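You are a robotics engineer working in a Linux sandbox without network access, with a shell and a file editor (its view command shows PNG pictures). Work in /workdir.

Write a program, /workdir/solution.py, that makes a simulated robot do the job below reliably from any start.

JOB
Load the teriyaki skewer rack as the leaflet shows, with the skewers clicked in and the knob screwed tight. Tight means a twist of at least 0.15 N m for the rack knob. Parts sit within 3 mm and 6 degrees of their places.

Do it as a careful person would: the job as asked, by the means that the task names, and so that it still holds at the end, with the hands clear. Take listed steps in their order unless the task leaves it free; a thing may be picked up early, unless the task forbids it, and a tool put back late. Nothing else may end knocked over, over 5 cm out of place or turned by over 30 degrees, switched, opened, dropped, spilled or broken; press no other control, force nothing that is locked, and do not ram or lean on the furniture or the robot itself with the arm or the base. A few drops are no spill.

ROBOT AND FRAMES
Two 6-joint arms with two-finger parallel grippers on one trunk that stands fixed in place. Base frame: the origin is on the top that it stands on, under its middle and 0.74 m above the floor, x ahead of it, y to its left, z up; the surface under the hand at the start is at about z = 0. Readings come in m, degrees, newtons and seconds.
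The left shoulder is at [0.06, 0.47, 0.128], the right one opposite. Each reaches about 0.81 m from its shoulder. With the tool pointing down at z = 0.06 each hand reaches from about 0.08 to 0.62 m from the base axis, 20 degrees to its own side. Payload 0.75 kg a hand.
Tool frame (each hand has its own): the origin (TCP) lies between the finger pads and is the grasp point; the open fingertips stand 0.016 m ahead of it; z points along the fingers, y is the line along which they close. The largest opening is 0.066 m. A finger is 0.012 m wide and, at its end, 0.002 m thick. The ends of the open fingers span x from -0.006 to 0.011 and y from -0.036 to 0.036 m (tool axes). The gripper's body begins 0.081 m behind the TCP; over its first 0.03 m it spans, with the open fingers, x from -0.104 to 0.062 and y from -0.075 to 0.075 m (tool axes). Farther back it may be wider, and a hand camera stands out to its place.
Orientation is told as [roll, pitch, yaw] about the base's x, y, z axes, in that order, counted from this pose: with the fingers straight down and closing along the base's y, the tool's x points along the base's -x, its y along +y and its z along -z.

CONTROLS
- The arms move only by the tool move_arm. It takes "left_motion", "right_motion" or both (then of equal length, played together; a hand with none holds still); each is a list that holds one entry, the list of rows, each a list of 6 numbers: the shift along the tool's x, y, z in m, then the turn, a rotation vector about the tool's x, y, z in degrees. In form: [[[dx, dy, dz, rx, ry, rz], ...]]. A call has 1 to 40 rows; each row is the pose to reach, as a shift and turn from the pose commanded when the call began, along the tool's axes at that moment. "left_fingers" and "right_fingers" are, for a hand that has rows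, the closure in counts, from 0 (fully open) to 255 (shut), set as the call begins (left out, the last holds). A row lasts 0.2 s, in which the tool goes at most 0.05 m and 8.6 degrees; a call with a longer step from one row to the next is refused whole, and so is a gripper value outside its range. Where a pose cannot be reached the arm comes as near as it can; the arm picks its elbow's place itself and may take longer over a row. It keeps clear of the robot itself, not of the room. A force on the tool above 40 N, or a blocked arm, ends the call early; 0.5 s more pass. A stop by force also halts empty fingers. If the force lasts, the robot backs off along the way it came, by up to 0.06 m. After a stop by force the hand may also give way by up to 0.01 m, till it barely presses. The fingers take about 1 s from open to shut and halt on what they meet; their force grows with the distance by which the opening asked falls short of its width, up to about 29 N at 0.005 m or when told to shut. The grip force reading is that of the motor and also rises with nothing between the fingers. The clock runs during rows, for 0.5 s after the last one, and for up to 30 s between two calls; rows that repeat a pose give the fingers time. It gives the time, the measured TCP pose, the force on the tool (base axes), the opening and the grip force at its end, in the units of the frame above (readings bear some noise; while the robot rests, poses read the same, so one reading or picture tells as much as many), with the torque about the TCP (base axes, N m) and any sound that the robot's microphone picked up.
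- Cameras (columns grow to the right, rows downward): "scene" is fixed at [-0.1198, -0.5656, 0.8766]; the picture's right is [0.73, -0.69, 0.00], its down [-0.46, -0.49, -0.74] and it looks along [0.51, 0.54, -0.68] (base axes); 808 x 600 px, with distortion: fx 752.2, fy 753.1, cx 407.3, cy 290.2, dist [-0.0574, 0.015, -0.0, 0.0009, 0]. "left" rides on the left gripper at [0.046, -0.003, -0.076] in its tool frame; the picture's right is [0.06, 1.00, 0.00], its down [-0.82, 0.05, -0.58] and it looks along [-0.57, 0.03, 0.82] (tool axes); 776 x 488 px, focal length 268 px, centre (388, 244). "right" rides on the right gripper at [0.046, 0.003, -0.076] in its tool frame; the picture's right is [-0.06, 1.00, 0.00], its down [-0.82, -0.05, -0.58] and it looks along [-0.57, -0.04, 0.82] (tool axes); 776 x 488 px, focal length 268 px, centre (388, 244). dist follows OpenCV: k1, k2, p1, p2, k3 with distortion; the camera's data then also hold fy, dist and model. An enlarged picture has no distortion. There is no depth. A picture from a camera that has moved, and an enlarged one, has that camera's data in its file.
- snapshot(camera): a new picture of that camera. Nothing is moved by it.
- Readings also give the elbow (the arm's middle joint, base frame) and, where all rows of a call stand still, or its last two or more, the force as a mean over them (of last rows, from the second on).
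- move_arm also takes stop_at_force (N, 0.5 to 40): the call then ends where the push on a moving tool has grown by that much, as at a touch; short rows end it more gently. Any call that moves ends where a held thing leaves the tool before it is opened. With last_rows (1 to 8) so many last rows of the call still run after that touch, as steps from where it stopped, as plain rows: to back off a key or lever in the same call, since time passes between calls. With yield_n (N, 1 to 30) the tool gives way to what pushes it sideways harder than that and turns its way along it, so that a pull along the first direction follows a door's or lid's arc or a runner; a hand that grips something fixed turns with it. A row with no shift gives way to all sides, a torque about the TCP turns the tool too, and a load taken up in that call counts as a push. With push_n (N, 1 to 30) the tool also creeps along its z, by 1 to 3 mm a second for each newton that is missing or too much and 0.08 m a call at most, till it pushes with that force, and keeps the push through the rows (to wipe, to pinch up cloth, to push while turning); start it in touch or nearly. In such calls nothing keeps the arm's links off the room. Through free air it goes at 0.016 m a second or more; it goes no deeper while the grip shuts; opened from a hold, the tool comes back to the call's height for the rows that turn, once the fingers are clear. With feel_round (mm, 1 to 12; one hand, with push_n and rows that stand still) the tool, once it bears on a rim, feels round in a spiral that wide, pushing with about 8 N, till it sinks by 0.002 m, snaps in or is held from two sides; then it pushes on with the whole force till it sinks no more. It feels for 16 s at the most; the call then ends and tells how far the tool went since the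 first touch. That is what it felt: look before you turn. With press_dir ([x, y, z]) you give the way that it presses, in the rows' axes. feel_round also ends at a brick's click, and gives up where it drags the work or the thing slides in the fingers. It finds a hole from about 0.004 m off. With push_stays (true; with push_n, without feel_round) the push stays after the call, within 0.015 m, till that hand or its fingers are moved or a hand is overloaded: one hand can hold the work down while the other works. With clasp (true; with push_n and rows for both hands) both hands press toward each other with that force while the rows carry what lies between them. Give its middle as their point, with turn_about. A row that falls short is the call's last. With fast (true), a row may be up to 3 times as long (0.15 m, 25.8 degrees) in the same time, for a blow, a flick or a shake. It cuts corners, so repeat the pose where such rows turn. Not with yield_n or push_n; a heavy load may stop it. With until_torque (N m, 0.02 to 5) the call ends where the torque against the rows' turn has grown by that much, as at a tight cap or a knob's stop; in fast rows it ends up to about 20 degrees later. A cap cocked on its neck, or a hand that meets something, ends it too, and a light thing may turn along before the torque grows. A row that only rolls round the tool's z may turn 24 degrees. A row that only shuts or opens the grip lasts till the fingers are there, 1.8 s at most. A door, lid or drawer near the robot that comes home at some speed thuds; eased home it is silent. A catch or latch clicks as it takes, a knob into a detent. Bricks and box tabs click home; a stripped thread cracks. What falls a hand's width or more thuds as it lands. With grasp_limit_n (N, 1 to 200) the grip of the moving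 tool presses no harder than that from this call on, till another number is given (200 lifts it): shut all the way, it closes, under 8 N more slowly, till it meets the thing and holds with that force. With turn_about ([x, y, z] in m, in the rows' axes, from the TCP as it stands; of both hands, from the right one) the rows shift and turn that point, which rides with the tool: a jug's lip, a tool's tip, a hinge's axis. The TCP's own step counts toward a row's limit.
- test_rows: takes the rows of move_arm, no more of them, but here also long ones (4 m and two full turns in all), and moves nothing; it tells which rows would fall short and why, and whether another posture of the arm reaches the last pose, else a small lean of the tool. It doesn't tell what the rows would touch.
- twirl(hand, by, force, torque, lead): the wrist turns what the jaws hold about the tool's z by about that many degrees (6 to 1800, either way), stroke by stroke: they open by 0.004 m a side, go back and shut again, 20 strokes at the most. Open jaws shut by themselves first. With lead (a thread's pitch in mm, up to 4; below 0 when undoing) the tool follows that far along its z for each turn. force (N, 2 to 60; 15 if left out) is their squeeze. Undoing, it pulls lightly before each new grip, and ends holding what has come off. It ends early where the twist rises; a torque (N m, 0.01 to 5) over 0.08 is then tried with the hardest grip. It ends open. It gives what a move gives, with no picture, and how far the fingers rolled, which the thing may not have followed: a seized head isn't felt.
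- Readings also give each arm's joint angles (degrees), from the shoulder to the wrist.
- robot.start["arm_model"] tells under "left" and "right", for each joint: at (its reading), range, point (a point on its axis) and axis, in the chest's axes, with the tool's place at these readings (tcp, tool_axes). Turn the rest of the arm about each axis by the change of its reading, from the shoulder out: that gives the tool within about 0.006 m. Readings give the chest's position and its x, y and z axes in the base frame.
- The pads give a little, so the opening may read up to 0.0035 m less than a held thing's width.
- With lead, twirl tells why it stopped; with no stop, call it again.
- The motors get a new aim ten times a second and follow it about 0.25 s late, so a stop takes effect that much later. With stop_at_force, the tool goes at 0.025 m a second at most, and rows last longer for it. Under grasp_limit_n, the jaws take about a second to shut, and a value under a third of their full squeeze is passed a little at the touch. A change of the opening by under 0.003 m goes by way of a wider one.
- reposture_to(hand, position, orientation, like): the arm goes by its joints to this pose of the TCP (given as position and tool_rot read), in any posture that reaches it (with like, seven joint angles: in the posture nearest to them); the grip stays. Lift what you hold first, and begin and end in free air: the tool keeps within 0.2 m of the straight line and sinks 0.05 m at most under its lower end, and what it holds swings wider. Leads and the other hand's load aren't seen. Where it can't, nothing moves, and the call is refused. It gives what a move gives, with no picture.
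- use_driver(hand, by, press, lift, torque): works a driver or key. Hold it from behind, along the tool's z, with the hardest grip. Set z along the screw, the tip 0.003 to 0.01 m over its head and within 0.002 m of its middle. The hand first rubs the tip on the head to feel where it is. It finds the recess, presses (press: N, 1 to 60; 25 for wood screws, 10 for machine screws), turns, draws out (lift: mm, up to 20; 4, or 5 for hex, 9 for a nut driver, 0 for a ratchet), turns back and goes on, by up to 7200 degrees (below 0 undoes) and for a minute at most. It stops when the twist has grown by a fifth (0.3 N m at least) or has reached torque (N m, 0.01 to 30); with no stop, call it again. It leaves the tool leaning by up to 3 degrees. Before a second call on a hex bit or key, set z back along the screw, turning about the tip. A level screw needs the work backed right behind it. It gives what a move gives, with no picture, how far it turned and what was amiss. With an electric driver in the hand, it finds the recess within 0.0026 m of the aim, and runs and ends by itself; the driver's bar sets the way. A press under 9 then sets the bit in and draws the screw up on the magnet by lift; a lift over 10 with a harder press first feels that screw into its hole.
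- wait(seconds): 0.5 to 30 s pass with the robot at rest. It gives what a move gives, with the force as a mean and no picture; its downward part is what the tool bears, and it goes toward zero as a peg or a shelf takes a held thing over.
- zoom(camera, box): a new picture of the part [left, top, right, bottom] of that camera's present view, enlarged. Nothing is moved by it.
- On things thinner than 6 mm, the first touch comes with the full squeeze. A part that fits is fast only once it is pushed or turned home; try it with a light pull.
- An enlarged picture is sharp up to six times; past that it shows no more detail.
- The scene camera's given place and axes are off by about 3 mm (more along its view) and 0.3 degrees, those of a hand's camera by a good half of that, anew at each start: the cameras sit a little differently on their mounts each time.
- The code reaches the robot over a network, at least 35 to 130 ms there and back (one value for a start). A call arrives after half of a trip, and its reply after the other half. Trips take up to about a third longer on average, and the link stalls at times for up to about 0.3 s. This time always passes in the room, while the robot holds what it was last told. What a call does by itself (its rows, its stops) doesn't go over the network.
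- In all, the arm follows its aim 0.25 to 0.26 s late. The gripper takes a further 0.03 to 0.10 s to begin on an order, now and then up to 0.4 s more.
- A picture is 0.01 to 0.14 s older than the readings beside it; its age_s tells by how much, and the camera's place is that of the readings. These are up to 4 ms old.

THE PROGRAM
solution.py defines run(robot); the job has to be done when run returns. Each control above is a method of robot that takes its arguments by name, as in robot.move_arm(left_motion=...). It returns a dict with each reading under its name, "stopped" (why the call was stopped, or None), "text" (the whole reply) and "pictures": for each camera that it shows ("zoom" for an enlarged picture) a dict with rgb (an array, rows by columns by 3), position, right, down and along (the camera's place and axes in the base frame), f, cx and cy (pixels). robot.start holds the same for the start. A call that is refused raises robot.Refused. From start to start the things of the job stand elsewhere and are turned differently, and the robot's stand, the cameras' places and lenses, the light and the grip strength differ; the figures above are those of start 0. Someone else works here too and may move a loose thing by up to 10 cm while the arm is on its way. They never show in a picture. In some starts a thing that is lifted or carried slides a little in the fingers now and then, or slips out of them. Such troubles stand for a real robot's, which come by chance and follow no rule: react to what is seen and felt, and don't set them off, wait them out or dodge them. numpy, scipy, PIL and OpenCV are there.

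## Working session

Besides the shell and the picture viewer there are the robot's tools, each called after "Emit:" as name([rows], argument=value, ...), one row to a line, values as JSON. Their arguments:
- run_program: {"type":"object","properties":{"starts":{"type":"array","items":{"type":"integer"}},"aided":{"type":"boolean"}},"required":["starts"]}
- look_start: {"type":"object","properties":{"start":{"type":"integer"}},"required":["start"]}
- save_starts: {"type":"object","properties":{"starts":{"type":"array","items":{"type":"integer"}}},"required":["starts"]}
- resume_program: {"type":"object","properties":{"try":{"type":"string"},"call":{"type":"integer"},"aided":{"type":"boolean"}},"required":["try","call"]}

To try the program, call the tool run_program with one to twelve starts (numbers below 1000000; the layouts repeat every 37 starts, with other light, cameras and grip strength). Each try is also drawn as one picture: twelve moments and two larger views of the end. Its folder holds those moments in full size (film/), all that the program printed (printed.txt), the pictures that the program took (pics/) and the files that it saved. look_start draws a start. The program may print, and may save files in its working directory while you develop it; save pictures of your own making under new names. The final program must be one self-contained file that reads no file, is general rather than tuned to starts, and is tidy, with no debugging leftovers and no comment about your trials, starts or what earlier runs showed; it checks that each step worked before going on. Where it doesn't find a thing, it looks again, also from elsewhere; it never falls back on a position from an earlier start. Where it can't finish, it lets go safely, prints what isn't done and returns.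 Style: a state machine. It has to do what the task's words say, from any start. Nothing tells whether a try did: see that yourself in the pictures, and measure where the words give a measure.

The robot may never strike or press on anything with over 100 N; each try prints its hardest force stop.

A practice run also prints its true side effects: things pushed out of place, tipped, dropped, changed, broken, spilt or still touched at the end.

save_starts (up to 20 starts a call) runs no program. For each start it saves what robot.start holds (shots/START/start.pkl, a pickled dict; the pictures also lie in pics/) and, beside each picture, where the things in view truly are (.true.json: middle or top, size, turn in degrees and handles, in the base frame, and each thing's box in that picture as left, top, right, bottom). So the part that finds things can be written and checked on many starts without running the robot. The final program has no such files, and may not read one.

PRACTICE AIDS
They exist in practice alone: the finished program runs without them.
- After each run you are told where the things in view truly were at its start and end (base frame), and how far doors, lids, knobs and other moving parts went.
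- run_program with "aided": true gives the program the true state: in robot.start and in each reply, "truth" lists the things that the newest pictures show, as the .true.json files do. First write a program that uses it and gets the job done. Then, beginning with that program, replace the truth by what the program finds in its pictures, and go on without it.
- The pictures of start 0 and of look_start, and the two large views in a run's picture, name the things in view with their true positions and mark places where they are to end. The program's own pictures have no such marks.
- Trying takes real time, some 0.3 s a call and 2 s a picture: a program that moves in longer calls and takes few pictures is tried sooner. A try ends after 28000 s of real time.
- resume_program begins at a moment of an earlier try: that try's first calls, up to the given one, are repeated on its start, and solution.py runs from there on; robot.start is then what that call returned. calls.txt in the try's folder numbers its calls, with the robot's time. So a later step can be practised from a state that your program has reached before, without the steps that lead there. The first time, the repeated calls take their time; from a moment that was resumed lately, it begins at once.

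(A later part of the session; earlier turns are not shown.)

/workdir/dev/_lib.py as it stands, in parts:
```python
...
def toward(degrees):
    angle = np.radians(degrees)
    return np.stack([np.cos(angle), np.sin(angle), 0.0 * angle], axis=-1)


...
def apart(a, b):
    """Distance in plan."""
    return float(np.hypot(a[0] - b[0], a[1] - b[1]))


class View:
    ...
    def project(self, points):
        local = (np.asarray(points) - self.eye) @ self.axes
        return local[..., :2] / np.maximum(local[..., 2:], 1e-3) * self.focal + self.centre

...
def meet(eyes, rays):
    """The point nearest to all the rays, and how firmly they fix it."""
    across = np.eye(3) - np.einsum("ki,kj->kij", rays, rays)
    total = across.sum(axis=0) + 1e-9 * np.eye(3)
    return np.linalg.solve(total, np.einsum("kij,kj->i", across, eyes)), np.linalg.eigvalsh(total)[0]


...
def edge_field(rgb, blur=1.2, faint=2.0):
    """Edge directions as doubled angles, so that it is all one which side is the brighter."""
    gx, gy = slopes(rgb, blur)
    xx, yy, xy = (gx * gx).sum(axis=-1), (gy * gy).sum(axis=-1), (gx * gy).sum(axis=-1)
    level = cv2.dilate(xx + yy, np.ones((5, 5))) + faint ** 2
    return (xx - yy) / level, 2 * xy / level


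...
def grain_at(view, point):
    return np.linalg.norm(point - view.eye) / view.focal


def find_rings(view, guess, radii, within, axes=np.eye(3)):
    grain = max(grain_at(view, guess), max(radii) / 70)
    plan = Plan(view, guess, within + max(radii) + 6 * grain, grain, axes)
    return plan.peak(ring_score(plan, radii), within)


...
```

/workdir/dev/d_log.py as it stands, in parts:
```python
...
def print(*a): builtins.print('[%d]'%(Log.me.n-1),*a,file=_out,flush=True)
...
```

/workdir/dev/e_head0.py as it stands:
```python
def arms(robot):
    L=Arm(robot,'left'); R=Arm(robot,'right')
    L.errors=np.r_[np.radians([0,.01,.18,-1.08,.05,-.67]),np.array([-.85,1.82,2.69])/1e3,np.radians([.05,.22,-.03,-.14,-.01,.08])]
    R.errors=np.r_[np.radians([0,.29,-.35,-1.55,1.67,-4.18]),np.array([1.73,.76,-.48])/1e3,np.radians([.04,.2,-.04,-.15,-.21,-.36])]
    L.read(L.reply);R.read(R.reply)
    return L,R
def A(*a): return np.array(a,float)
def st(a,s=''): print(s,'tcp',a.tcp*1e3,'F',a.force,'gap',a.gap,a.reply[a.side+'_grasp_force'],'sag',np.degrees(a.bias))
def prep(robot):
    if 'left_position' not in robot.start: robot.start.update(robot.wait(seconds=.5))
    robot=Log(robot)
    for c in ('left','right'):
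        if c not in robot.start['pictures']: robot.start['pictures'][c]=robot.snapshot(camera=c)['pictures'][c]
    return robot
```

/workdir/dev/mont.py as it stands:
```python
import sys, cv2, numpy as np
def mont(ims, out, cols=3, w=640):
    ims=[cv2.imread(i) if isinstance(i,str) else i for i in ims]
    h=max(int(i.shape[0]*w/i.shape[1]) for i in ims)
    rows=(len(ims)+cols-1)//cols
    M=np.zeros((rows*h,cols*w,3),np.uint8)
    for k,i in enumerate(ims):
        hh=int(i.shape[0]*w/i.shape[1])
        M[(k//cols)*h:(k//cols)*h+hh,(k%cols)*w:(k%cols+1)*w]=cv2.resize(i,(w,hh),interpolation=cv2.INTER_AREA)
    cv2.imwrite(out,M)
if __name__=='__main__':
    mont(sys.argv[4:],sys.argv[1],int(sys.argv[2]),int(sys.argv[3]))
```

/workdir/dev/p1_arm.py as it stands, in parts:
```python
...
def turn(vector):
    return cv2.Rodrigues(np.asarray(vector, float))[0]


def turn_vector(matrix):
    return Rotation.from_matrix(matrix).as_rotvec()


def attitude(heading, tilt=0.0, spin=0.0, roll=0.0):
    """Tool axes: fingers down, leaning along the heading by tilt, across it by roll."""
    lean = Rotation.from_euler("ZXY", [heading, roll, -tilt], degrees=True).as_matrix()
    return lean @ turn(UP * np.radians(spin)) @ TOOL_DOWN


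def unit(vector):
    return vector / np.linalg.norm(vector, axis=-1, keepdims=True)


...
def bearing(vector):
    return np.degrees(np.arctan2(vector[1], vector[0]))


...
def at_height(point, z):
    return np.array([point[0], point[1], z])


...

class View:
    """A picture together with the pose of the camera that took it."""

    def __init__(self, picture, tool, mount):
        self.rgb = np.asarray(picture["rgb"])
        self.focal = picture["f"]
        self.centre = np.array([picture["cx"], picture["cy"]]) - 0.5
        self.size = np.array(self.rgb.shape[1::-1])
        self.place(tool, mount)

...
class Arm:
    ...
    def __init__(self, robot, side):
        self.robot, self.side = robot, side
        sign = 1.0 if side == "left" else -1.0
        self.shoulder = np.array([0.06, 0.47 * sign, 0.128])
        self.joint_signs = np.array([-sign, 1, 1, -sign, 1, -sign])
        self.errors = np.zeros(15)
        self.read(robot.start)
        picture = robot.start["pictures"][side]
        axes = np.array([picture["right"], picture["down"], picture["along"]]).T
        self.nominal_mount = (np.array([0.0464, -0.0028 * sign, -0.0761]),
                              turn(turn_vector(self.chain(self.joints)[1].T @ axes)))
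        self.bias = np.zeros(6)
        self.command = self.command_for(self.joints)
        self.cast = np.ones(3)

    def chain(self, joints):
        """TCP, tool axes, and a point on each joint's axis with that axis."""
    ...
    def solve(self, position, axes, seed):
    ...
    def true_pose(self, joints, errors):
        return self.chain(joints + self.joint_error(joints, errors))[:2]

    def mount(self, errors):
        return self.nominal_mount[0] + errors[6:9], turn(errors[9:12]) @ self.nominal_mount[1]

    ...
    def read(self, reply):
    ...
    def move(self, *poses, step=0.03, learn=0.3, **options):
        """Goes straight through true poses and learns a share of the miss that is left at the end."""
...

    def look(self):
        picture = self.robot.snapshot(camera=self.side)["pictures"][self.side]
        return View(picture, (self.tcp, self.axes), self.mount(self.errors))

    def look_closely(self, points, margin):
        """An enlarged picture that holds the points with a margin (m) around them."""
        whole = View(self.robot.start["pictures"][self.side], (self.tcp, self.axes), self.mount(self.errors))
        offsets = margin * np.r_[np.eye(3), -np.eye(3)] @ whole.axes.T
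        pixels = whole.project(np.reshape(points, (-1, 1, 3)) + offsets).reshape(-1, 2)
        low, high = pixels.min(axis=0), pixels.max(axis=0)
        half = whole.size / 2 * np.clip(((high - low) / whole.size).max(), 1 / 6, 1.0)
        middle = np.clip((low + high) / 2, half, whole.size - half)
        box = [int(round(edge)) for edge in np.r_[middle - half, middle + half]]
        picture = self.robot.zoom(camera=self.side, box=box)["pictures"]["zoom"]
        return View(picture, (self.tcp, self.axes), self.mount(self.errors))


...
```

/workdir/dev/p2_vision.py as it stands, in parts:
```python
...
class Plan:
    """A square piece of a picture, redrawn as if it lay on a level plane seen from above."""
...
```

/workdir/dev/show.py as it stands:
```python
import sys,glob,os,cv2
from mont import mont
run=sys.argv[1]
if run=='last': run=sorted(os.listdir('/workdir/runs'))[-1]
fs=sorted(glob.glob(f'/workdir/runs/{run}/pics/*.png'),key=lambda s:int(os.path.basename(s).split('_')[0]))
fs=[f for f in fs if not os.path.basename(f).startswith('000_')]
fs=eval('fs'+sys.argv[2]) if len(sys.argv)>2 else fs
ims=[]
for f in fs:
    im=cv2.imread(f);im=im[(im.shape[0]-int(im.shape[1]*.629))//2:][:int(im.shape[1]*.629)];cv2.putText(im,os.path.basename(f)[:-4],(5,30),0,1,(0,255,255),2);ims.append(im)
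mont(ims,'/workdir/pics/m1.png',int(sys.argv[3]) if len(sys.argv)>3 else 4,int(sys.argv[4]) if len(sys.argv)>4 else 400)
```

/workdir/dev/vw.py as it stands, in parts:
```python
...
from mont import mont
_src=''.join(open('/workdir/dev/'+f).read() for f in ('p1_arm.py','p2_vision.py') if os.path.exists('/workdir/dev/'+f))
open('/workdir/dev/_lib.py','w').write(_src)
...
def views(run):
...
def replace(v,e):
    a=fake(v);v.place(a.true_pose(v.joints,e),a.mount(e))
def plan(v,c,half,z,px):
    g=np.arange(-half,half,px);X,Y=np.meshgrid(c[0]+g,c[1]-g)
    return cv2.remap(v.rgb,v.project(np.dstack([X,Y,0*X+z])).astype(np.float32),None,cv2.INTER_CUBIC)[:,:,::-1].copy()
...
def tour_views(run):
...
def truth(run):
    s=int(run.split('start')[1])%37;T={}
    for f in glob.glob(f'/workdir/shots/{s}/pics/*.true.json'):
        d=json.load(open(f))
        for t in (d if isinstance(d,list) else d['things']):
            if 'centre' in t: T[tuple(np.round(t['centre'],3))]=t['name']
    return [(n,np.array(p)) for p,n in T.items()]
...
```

```bash
cd /workdir/dev; python - <<'E'
s=open('p1_arm.py').read()
s=s.replace('''        picture = robot.start["pictures"][side]
        axes = np.array([picture["right"], picture["down"], picture["along"]]).T
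        self.nominal_mount = (np.array([0.0464, -0.0028 * sign, -0.0761]),
                              turn(turn_vector(self.chain(self.joints)[1].T @ axes)))
''','''        eye, axes = camera_pose(robot.start["pictures"][side])
        self.told_mount = (eye - self.tcp) @ self.axes, self.axes.T @ axes
        self.nominal_mount = np.array([0.0464, -0.0028 * sign, -0.0761]), self.told_mount[1]
''')
s=s.replace('''class View:
''','''def camera_pose(picture):
    axes = np.array([picture["right"], picture["down"], picture["along"]]).T
    return np.array(picture["position"]), turn(turn_vector(axes))


class View:
''')
s=s.replace('''    def look(self):
        picture = self.robot.snapshot(camera=self.side)["pictures"][self.side]
        return View(picture, (self.tcp, self.axes), self.mount(self.errors))
''','''    def view_of(self, picture):
        """Places a picture by the pose that comes with it, since the arm creeps after a move."""
        eye, axes = camera_pose(picture)
        axes = axes @ self.told_mount[1].T
        self.joints = self.solve(eye - axes @ self.told_mount[0], axes, self.joints)
        self.tcp, self.axes = self.true_pose(self.joints, self.errors)
        return View(picture, (self.tcp, self.axes), self.mount(self.errors))

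    def look(self):
        return self.view_of(self.robot.snapshot(camera=self.side)["pictures"][self.side])
''')
s=s.replace('''        picture = self.robot.zoom(camera=self.side, box=box)["pictures"]["zoom"]
        return View(picture, (self.tcp, self.axes), self.mount(self.errors))
''','''        return self.view_of(self.robot.zoom(camera=self.side, box=box)["pictures"]["zoom"])
''')
open('p1_arm.py','w').write(s)
E
cat > e12.py <<'E'
def run(robot):
    robot=prep(robot); L,R=arms(robot)
    eye=robot.start['pictures']['scene']['position'];p=A(.25,.2,.3)
    d=unit(p-eye);h=bearing(d);t=np.degrees(np.arcsin(d[2]))
    L.move((at_height(L.tcp,.3),L.axes));out=[]
    for s in (0,-90,-180):
        L.move((p,attitude(h,t,s)),gap=.05)
        pic=robot.start['pictures']['scene'];c=(L.tcp-.05*L.axes[:,2]-eye)@camera_pose(pic)[1];c=c[:2]/c[2]*pic['f']+[pic['cx'],pic['cy']]
        z=robot.zoom(camera='scene',box=[int(x) for x in np.r_[c-[110,82],c+[110,82]]])['pictures']['zoom']
        v=View(z,camera_pose(z),(np.zeros(3),np.eye(3)))
        ax=L.axes[:,[0,2,1]] if s==-90 else L.axes[:,[1,2,0]]
        im=Plan(v,L.tcp-.05*L.axes[:,2],.12,.0004,ax).rgb[:,:,::-1].astype(np.uint8).copy()
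        for k in range(0,601,50):
            for j in range(25,601,50): cv2.circle(im,(k,j),1 if (k,j)!=(300,425) else 4,(0,255,0),-1)
        out.append(im[:500])
    cv2.imwrite('hand.png',np.hstack(out))
E
cat p1_arm.py p2_vision.py d_log.py e_head0.py e12.py > ../solution.py
```

```text
(no output)
```

Emit:
run_program(starts=[0])

```text
start 0: the program ran to its end; ended at 13 s after 7 calls; force stops 0; side effects: none; picture: runs/022_start0/film.png
truly, at the start (base frame, m): skewer rack middle [0.361, 0.145, 0.094], turned -90.0 degrees; chicken chunk middle [0.22, 0.445, 0.02], turned 107.0 degrees; chicken chunk middle [0.241, 0.376, 0.02], turned 154.0 degrees; chicken chunk middle [0.262, 0.307, 0.02], turned -159.0 degrees; mushroom cap middle [0.25, -0.027, 0.021], turned 118.0 degrees; mushroom cap middle [0.247, -0.099, 0.021], turned 165.0 degrees; mushroom cap middle [0.243, -0.171, 0.021], turned -148.0 degrees; chicken chunk middle [0.289, 0.466, 0.02], turned 169.0 degrees; chicken chunk middle [0.31, 0.397, 0.02], turned -144.0 degrees; chicken chunk middle [0.331, 0.328, 0.02], turned -97.0 degrees; pineapple chunk middle [0.32, -0.031, 0.018], turned -180.0 degrees; pineapple chunk middle [0.317, -0.104, 0.018], turned -133.0 degrees; pineapple chunk middle [0.315, -0.176, 0.018], turned -86.0 degrees; broccoli crown middle [0.394, -0.034, 0.029], turned -149.0 degrees; broccoli crown middle [0.39, -0.106, 0.029], turned -102.0 degrees; broccoli crown middle [0.387, -0.178, 0.029], turned -55.0 degrees
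truly, at the end (base frame, m): skewer rack middle [0.361, 0.145, 0.094], turned -90.0 degrees; chicken chunk middle [0.22, 0.445, 0.02], turned 107.0 degrees; chicken chunk middle [0.241, 0.376, 0.02], turned 154.0 degrees; chicken chunk middle [0.262, 0.307, 0.02], turned -159.0 degrees; mushroom cap middle [0.25, -0.027, 0.021], turned 118.0 degrees; mushroom cap middle [0.247, -0.099, 0.021], turned 165.0 degrees; mushroom cap middle [0.243, -0.171, 0.021], turned -148.0 degrees; chicken chunk middle [0.289, 0.466, 0.02], turned 169.0 degrees; chicken chunk middle [0.31, 0.397, 0.02], turned -144.0 degrees; chicken chunk middle [0.331, 0.328, 0.02], turned -97.0 degrees; pineapple chunk middle [0.32, -0.031, 0.018], turned -180.0 degrees; pineapple chunk middle [0.317, -0.104, 0.018], turned -133.0 degrees; pineapple chunk middle [0.315, -0.176, 0.018], turned -86.0 degrees; broccoli crown middle [0.394, -0.034, 0.029], turned -149.0 degrees; broccoli crown middle [0.39, -0.106, 0.029], turned -102.0 degrees; broccoli crown middle [0.387, -0.178, 0.029], turned -55.0 degrees
```

View /workdir/runs/022_start0/hand.png

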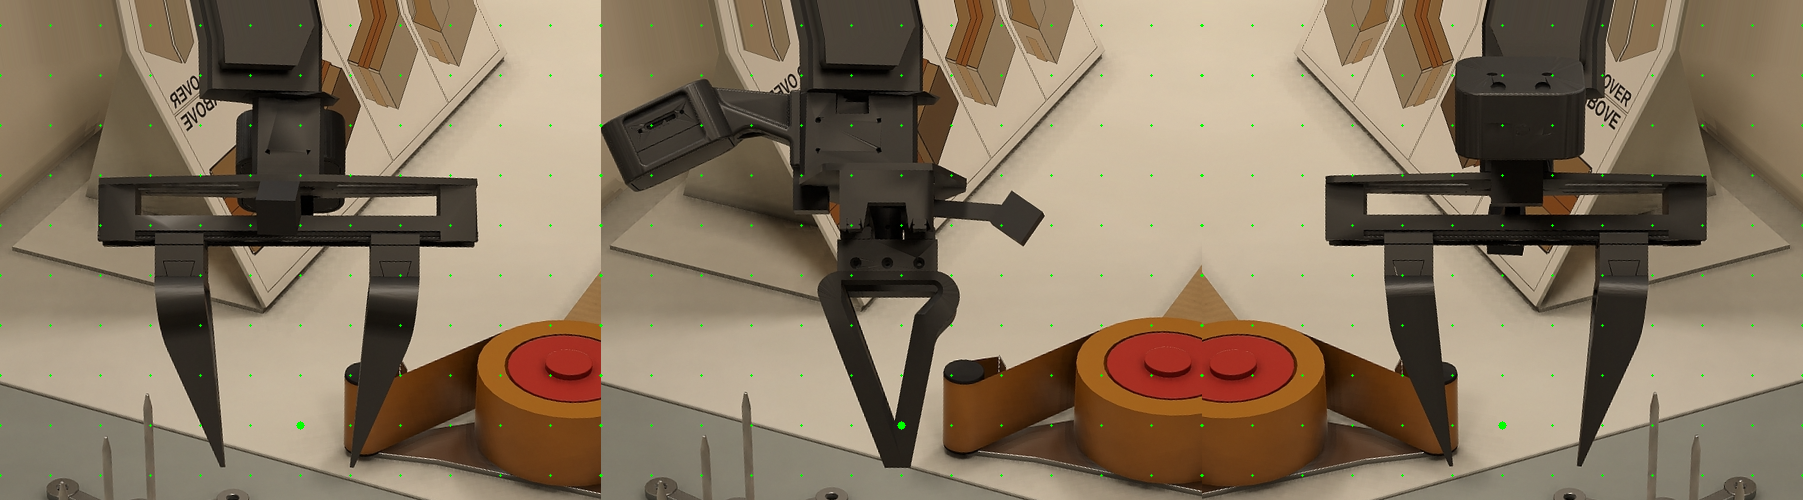

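```bash
cd /workdir/dev; cat > t5.py <<'E'
from vw import *
for run in ('020_start121','020_start44','020_start149'):
    V=tour_views.__globals__['views'](run);e=V[-1].errors
    W=[v for v in V if v.side=='left']
    for v in W: replace(v,e)
    c=[p for n,p in truth(run) if 'rack' in n][0];c=at_height(c,.02)
    U=[v for v in W if apart(v.eye,c)<.11]
    for radii,name in (([.1],'outer'),([.096],'inner')):
        R=[find_rings(v,c,radii,.012) for v in U]
        x=meet(np.array([v.eye for v in U]),np.array([unit(r[0]-v.eye) for r,v in zip(R,U)]))[0]
        print(name,x*1e3,np.array([r[1] for r in R]))
    v=V[25]
    for z in (.022,):
        pl=Plan(v,at_height(x,z),.11,.0003)
    if run=='020_start121':
        ims=[plan(v,x,.11,x[2],.00035) for v in (V[25],U[1])]
        s=x+toward(180)*.058
        ims+=[plan(V[25],s,.022,.0263,.00007),plan(V[25],x,.022,.16,.00007)]
        mont(ims,'/workdir/pics/m1.png',4,450)
    for k in range(3):
        s=at_height(x+toward(180+120*k)*.058,.027)
        R=[find_rings(v,s,[.0085,.013],.008) for v in U]
        y=meet(np.array([v.eye for v in U]),np.array([unit(r[0]-v.eye) for r,v in zip(R,U)]))[0]
        print('  socket',apart(x,y).__round__(4),bearing(y-x).round(1),y[2].round(4),np.array([r[1] for r in R]))
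    print([ (r,round(find_rings(V[25],y,[r/1e3],.002)[1],2)) for r in np.arange(5,15,.5).tolist()])
    print([ (r,round(find_rings(V[25],x,[r/1e3],.002)[1],2)) for r in np.arange(92,103,1).tolist()])
E
python t5.py
```

```text
outer [363.64 142.99  37.23] [0.74 0.64 0.65 0.75 0.61]
inner [368.75 141.44  34.35] [0.5  0.42 0.45 0.5  0.38]
  socket 0.0628 178.4 0.032 [0.39 0.44 0.52 0.49 0.57]
  socket 0.0542 -64.4 0.0326 [0.27 0.43 0.51 0.45 0.53]
  socket 0.0565 65.0 0.0335 [0.45 0.45 0.18 0.46 0.53]
[(5.0, 0.23), (5.5, 0.27), (6.0, 0.37), (6.5, 0.46), (7.0, 0.6), (7.5, 0.56), (8.0, 0.67), (8.5, 0.67), (9.0, 0.4), (9.5, 0.28), (10.0, 0.24), (10.5, 0.24), (11.0, 0.22), (11.5, 0.21), (12.0, 0.28), (12.5, 0.33), (13.0, 0.49), (13.5, 0.6), (14.0, 0.41), (14.5, 0.4)]
[(92, 0.38), (93, 0.44), (94, 0.5), (95, 0.52), (96, 0.47), (97, 0.42), (98, 0.35), (99, 0.29), (100, 0.27), (101, 0.26), (102, 0.24)]
outer [368.57 149.95  31.92] [0.79 0.68 0.64 0.76 0.61]
inner [363.64 148.27  52.6 ] [0.55 0.47 0.42 0.43 0.38]
  socket 0.0532 179.1 0.029 [0.37 0.46 0.57 0.52 0.59]
  socket 0.0597 -54.7 0.0299 [0.33 0.43 0.52 0.5  0.55]
  socket 0.062 57.3 0.0294 [0.45 0.43 0.19 0.48 0.55]
[(5.0, 0.23), (5.5, 0.28), (6.0, 0.37), (6.5, 0.5), (7.0, 0.62), (7.5, 0.59), (8.0, 0.7), (8.5, 0.71), (9.0, 0.45), (9.5, 0.29), (10.0, 0.24), (10.5, 0.26), (11.0, 0.27), (11.5, 0.29), (12.0, 0.29), (12.5, 0.32), (13.0, 0.44), (13.5, 0.61), (14.0, 0.5), (14.5, 0.37)]
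[(92, 0.45), (93, 0.37), (94, 0.35), (95, 0.35), (96, 0.34), (97, 0.3), (98, 0.23), (99, 0.15), (100, 0.17), (101, 0.19), (102, 0.21)]
outer [383.28 103.93  41.5 ] [0.45 0.61 0.75]
inner [378.02 104.43  65.11] [0.29 0.4  0.49]
  socket 0.05 -179.0 0.0309 [0.53 0.5  0.54]
  socket 0.0343 -87.2 0.1136 [-9.    0.37  0.11]
  socket 0.061 53.6 0.0287 [0.35 0.3  0.32]
[(5.0, 0.35), (5.5, 0.36), (6.0, 0.53), (6.5, 0.62), (7.0, 0.63), (7.5, 0.61), (8.0, 0.71), (8.5, 0.67), (9.0, 0.41), (9.5, 0.28), (10.0, 0.32), (10.5, 0.35), (11.0, 0.39), (11.5, 0.36), (12.0, 0.28), (12.5, 0.31), (13.0, 0.41), (13.5, 0.6), (14.0, 0.54), (14.5, 0.35)]
[(92, 0.38), (93, 0.35), (94, 0.31), (95, 0.27), (96, 0.23), (97, 0.19), (98, 0.18), (99, 0.18), (100, 0.19), (101, 0.22), (102, 0.22)]
```

View /workdir/pics/m1.png

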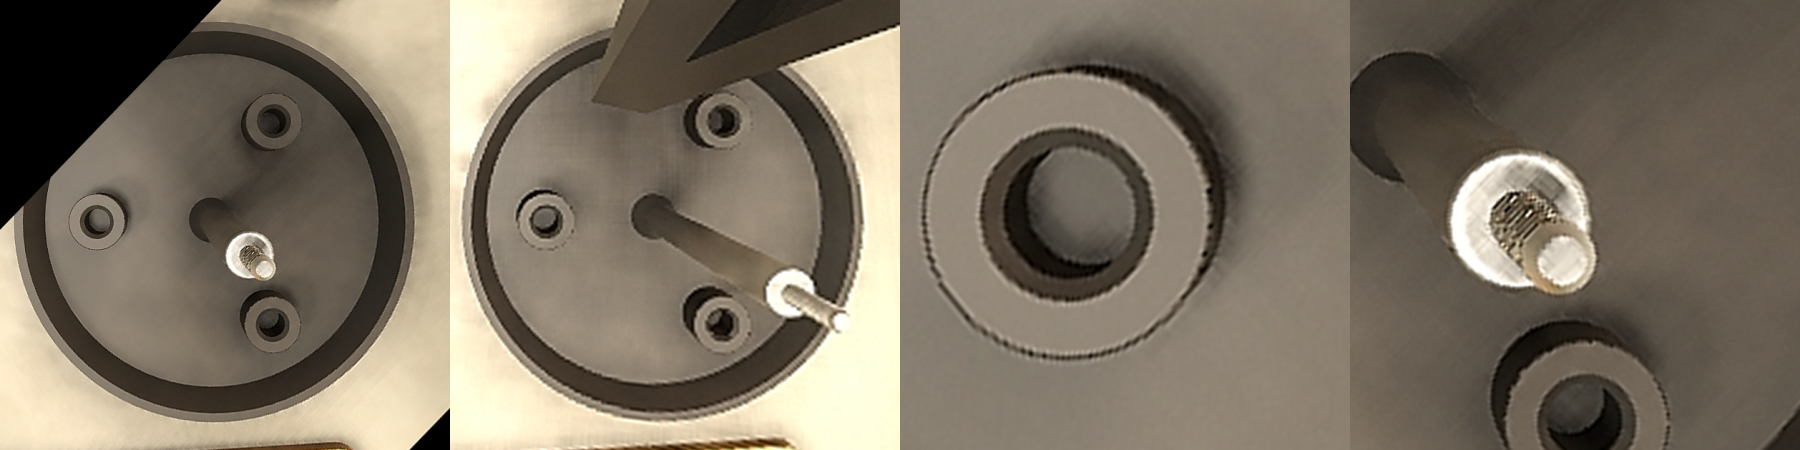

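```bash
cd /workdir/dev; cat > rz.py <<'E'
from vw import *
def rz(U,c,rs,zs,grain=None,n=8):
    S=np.zeros((len(zs),len(rs)));a=np.radians(np.arange(0,360,3.))
    for v in U:
        for i,z in enumerate(zs):
            g=grain or grain_at(v,c)*.7
            pl=Plan(v,at_height(c,z),rs[-1]+6*g,g);f,s=edge_field(pl.rgb)
            co=[pl.reach+np.outer(rs/g,np.sin(a)),pl.reach+np.outer(rs/g,np.cos(a))]
            S[i]+=(ndimage.map_coordinates(f,co,order=1)*np.cos(2*a)+ndimage.map_coordinates(s,co,order=1)*np.sin(2*a)).mean(1)/len(U)
    P=np.argwhere(S==ndimage.maximum_filter(S,5));P=sorted(P.tolist(),key=lambda p:-S[p[0],p[1]])[:n]
    print(' '.join('r%.1f dz%.1f %.2f |'%(rs[j]*1e3,(zs[i]-c[2])*1e3,S[i,j]) for i,j in P))
    return S
def tri(U,s,radii,w):
    for _ in range(2):
        R=[find_rings(v,s,radii,w) for v in U];ok=[k for k,r in enumerate(R) if r[1]>.3]
        if len(ok)<2: ok=range(len(U))
        s=meet(np.array([U[k].eye for k in ok]),np.array([unit(R[k][0]-U[k].eye) for k in ok]))[0]
    return s
E
cat > t5.py <<'E'
from rz import *
for run in ('020_start121','020_start44','020_start120'):
    V=views(run);e=V[-1].errors
    W=[v for v in V if v.side=='left']
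    for v in W: replace(v,e)
    c=[p for n,p in truth(run) if 'rack' in n][0];c=at_height(c,.03)
    U=[v for v in W[:12] if apart(v.eye,c)<.16]
    P=np.array([tri(U,c+toward(180+120*k)*.058,[.0082,.0134],.008) for k in range(3)]);x=P.mean(0)
    print((x-c)*1e3,[(round(apart(p,x)*1e3,1),round(bearing(p-x),1)) for p in P],P[:,2]*1e3)
    rz(U,x,np.arange(.088,.104,.0003),np.arange(0,.045,.001),n=5)
    rz(U,P[0],np.arange(.005,.016,.0002),np.arange(0.01,.036,.001),n=4)
    rz([v for v in U if apart(v.eye,c)<.11]+[V[25]],x,np.arange(.002,.013,.0002),np.arange(0.15,.195,.001),n=4)
E
python t5.py
```

```text
[ 2.68 -2.23  2.06] [(57.8, np.float64(179.7)), (57.6, np.float64(-60.5)), (57.9, np.float64(59.4))] [31.1  32.85 32.24]
r95.2 dz-3.1 0.70 | r99.7 dz-3.1 0.67 | r88.0 dz-20.1 0.58 | r100.0 dz-12.1 0.41 | r94.9 dz5.9 0.40 |
r8.0 dz-0.1 0.81 | r13.2 dz-1.1 0.53 | r13.8 dz-21.1 0.39 | r5.6 dz-15.1 0.39 |
r6.8 dz130.9 0.50 | r2.0 dz156.9 0.36 | r3.0 dz131.9 0.29 | r12.8 dz144.9 0.12 |
[7.28 4.67 0.83] [(57.9, np.float64(-179.4)), (58.0, np.float64(-59.5)), (58.0, np.float64(60.6))] [30.22 31.1  31.16]
r100.0 dz-3.8 0.71 | r95.2 dz-3.8 0.71 | r88.0 dz-19.8 0.69 | r95.2 dz4.2 0.47 | r100.0 dz-11.8 0.42 |
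r8.0 dz-0.2 0.84 | r13.2 dz-0.2 0.58 | r15.0 dz-13.2 0.37 | r11.2 dz-16.2 0.37 |
r6.8 dz131.2 0.56 | r2.2 dz158.2 0.44 | r3.0 dz133.2 0.27 | r12.6 dz144.2 0.09 |
[-4.75 -0.96 -2.71] [(58.0, np.float64(179.7)), (57.9, np.float64(-60.3)), (58.0, np.float64(59.6))] [27.24 27.66 26.98]
r100.0 dz-4.3 0.72 | r88.0 dz-20.3 0.69 | r95.2 dz-4.3 0.65 | r95.2 dz2.7 0.52 | r99.7 dz-13.3 0.44 |
r7.8 dz-1.2 0.83 | r13.4 dz-0.2 0.52 | r10.4 dz-17.2 0.44 | r5.4 dz-15.2 0.39 |
r6.4 dz132.7 0.53 | r2.0 dz161.7 0.28 | r2.8 dz135.7 0.16 | r3.6 dz137.7 0.14 |
```

```bash
cd /workdir/dev; python show.py 017_start0 '[2:26]' 8 250
```

```text
(no output)
```

View /workdir/pics/m1.png

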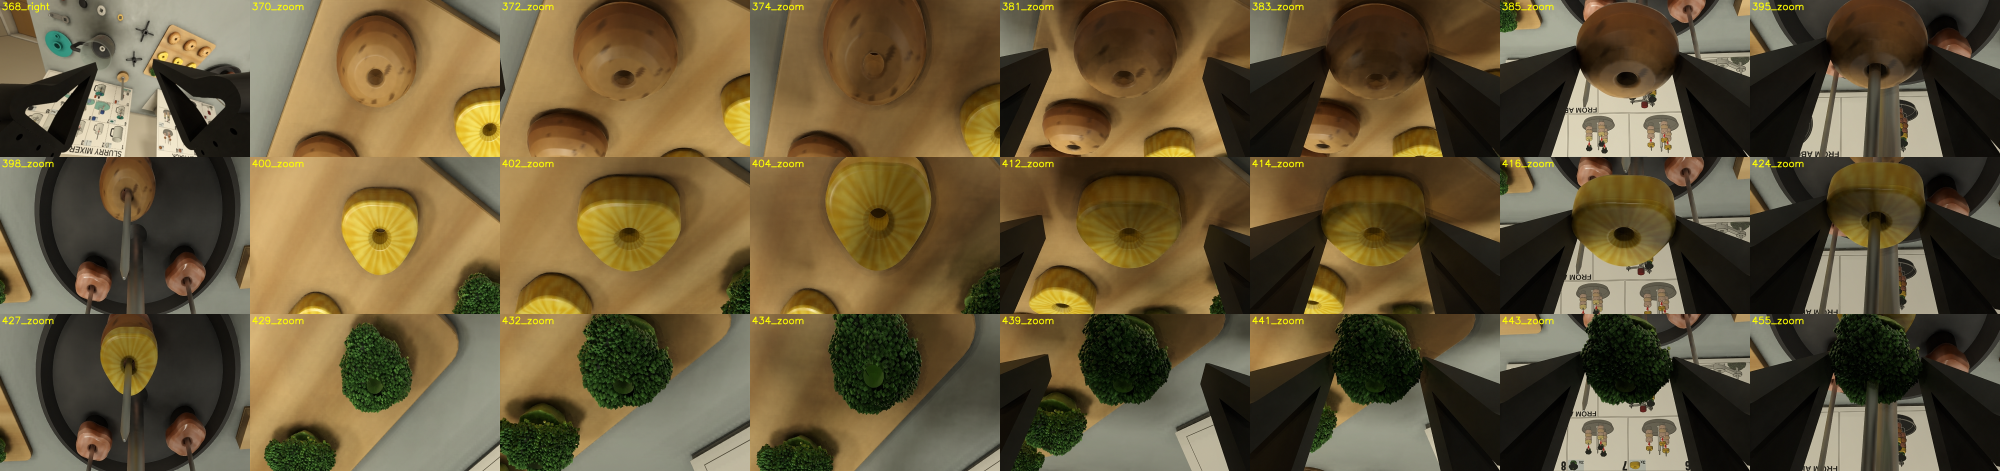

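```bash
cd /workdir/dev; cat > t5.py <<'E'
from rz import *
V=views('017_start0');print(len(V))
for k,(p,radii) in enumerate((([.247,-.0295,.0295],[.0041]),([.317,-.0335,.0235],[.0059]))):
    U=V[8*k:8*k+3];x=tri(U,np.array(p),radii,.004);print(x*1e3)
    rz(U,x,np.arange(.003,.024,.0002),np.arange(0.008,.034,.0005),grain=.0002,n=6)
V=views('011_start0');
for run in ('020_start121','020_start44','020_start120','020_start149','020_start111','020_start41'):
    V=views(run);T=truth(run);print(run)
    for side in ('right','left'):
        W=[v for v in V if v.side==side and v.size[0]==776][:9]
        px=np.concatenate([v.rgb[:160:4,::4].reshape(-1,3) for v in W]).astype(float);m=px.max(1);px=px[(px.min(1)>.72*m)&(m>70)&(m<235)]
        cast=np.median(px/px.mean(1,keepdims=True),axis=0);H={}
        for v in [v for v in V if v.side==side and v.by=='scan']:
            for n,p in T:
                if 'rack' in n: continue
                top=at_height(p,2*p[2]-.009);pl=Plan(v,top,.016,.0005)
                if not pl.seen.all() or v.project(top)[1]>v.size[1]*.7: continue
                if 'broc' not in n: pl=Plan(v,find_rings(v,top,[.0045],.009)[0],.016,.0005)
                r=np.hypot(pl.x,pl.y);c=pl.rgb[(r<.014)].mean(0)
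                f=lambda c:cv2.cvtColor(np.float32([[c]]),cv2.COLOR_RGB2HSV)[0,0]
                H.setdefault(n[:4],[]).append(np.r_[f(c),f(c/cast)[:2]])
        for n,h in H.items():
            h=np.array(h);print('  ',side,n,len(h),'hue %d-%d sat %.2f v %d | hue %d-%d sat %.2f'%(h[:,0].min(),h[:,0].max(),h[:,1].min(),h[:,2].max(),h[:,3].min(),h[:,3].max(),h[:,4].min()),cast)
E
python t5.py
```

```text
warning 28 27
24
[246.23 -29.33  29.14]
r4.0 dz-0.1 0.59 | r4.6 dz0.9 0.47 | r18.6 dz-5.1 0.32 | r14.4 dz-1.1 0.31 | r23.6 dz-15.1 0.30 | r10.6 dz0.9 0.29 |
[318.61 -33.15  24.42]
r4.0 dz-1.9 0.45 | r5.8 dz0.1 0.37 | r19.8 dz-0.9 0.24 | r23.2 dz-8.9 0.22 | r18.2 dz0.6 0.20 | r21.6 dz-3.4 0.18 |
020_start121
   right mush 2 hue 31-32 sat 0.57 v 239 | hue 32-34 sat 0.43 [1.13 1.03 0.85]
   right pine 3 hue 52-56 sat 0.22 v 249 | hue 63-156 sat 0.07 [1.13 1.03 0.85]
   right broc 2 hue 83-84 sat 0.62 v 100 | hue 94-94 sat 0.54 [1.13 1.03 0.85]
   left chic 7 hue 22-34 sat 0.26 v 239 | hue 9-32 sat 0.05 [1.11 1.02 0.87]
020_start44
   right mush 2 hue 32-36 sat 0.50 v 240 | hue 32-37 sat 0.38 [1.09 1.03 0.88]
   right pine 4 hue 49-56 sat 0.27 v 246 | hue 53-76 sat 0.13 [1.09 1.03 0.88]
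   right broc 3 hue 82-89 sat 0.55 v 115 | hue 91-97 sat 0.48 [1.09 1.03 0.88]
   left chic 7 hue 19-22 sat 0.34 v 218 | hue 15-17 sat 0.20 [1.08 1.01 0.9 ]
020_start120
   right mush 3 hue 33-35 sat 0.51 v 220 | hue 31-33 sat 0.44 [1.05 1.03 0.92]
   right pine 3 hue 45-51 sat 0.56 v 240 | hue 45-52 sat 0.50 [1.05 1.03 0.92]
   right broc 3 hue 74-93 sat 0.53 v 86 | hue 78-96 sat 0.47 [1.05 1.03 0.92]
   left pine 1 hue 52-52 sat 0.58 v 239 | hue 52-52 sat 0.52 [1.04 1.03 0.92]
   left chic 8 hue 22-23 sat 0.34 v 197 | hue 13-17 sat 0.25 [1.04 1.03 0.92]
020_start149
   right mush 3 hue 34-34 sat 0.50 v 163 | hue 30-31 sat 0.46 [1.02 1.03 0.95]
   right pine 3 hue 45-47 sat 0.51 v 187 | hue 44-45 sat 0.48 [1.02 1.03 0.95]
   right broc 3 hue 74-94 sat 0.50 v 59 | hue 74-96 sat 0.46 [1.02 1.03 0.95]
   left chic 6 hue 20-21 sat 0.32 v 213 | hue 14-17 sat 0.25 [1.04 1.02 0.94]
020_start111
   right mush 1 hue 32-32 sat 0.52 v 158 | hue 30-30 sat 0.48 [1.03 1.03 0.94]
   right pine 4 hue 44-47 sat 0.40 v 224 | hue 44-46 sat 0.35 [1.03 1.03 0.94]
   right broc 2 hue 87-94 sat 0.59 v 49 | hue 89-96 sat 0.55 [1.03 1.03 0.94]
   left chic 8 hue 19-21 sat 0.33 v 217 | hue 14-16 sat 0.27 [1.04 1.02 0.94]
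020_start41
   right mush 4 hue 30-31 sat 0.49 v 226 | hue 31-32 sat 0.40 [1.07 1.01 0.92]
   right pine 4 hue 41-44 sat 0.65 v 234 | hue 44-47 sat 0.60 [1.07 1.01 0.92]
   right broc 2 hue 71-86 sat 0.56 v 71 | hue 77-92 sat 0.52 [1.07 1.01 0.92]
   left chic 7 hue 21-23 sat 0.22 v 165 | hue 12-16 sat 0.25 [0.96 1.04 1.  ]
```

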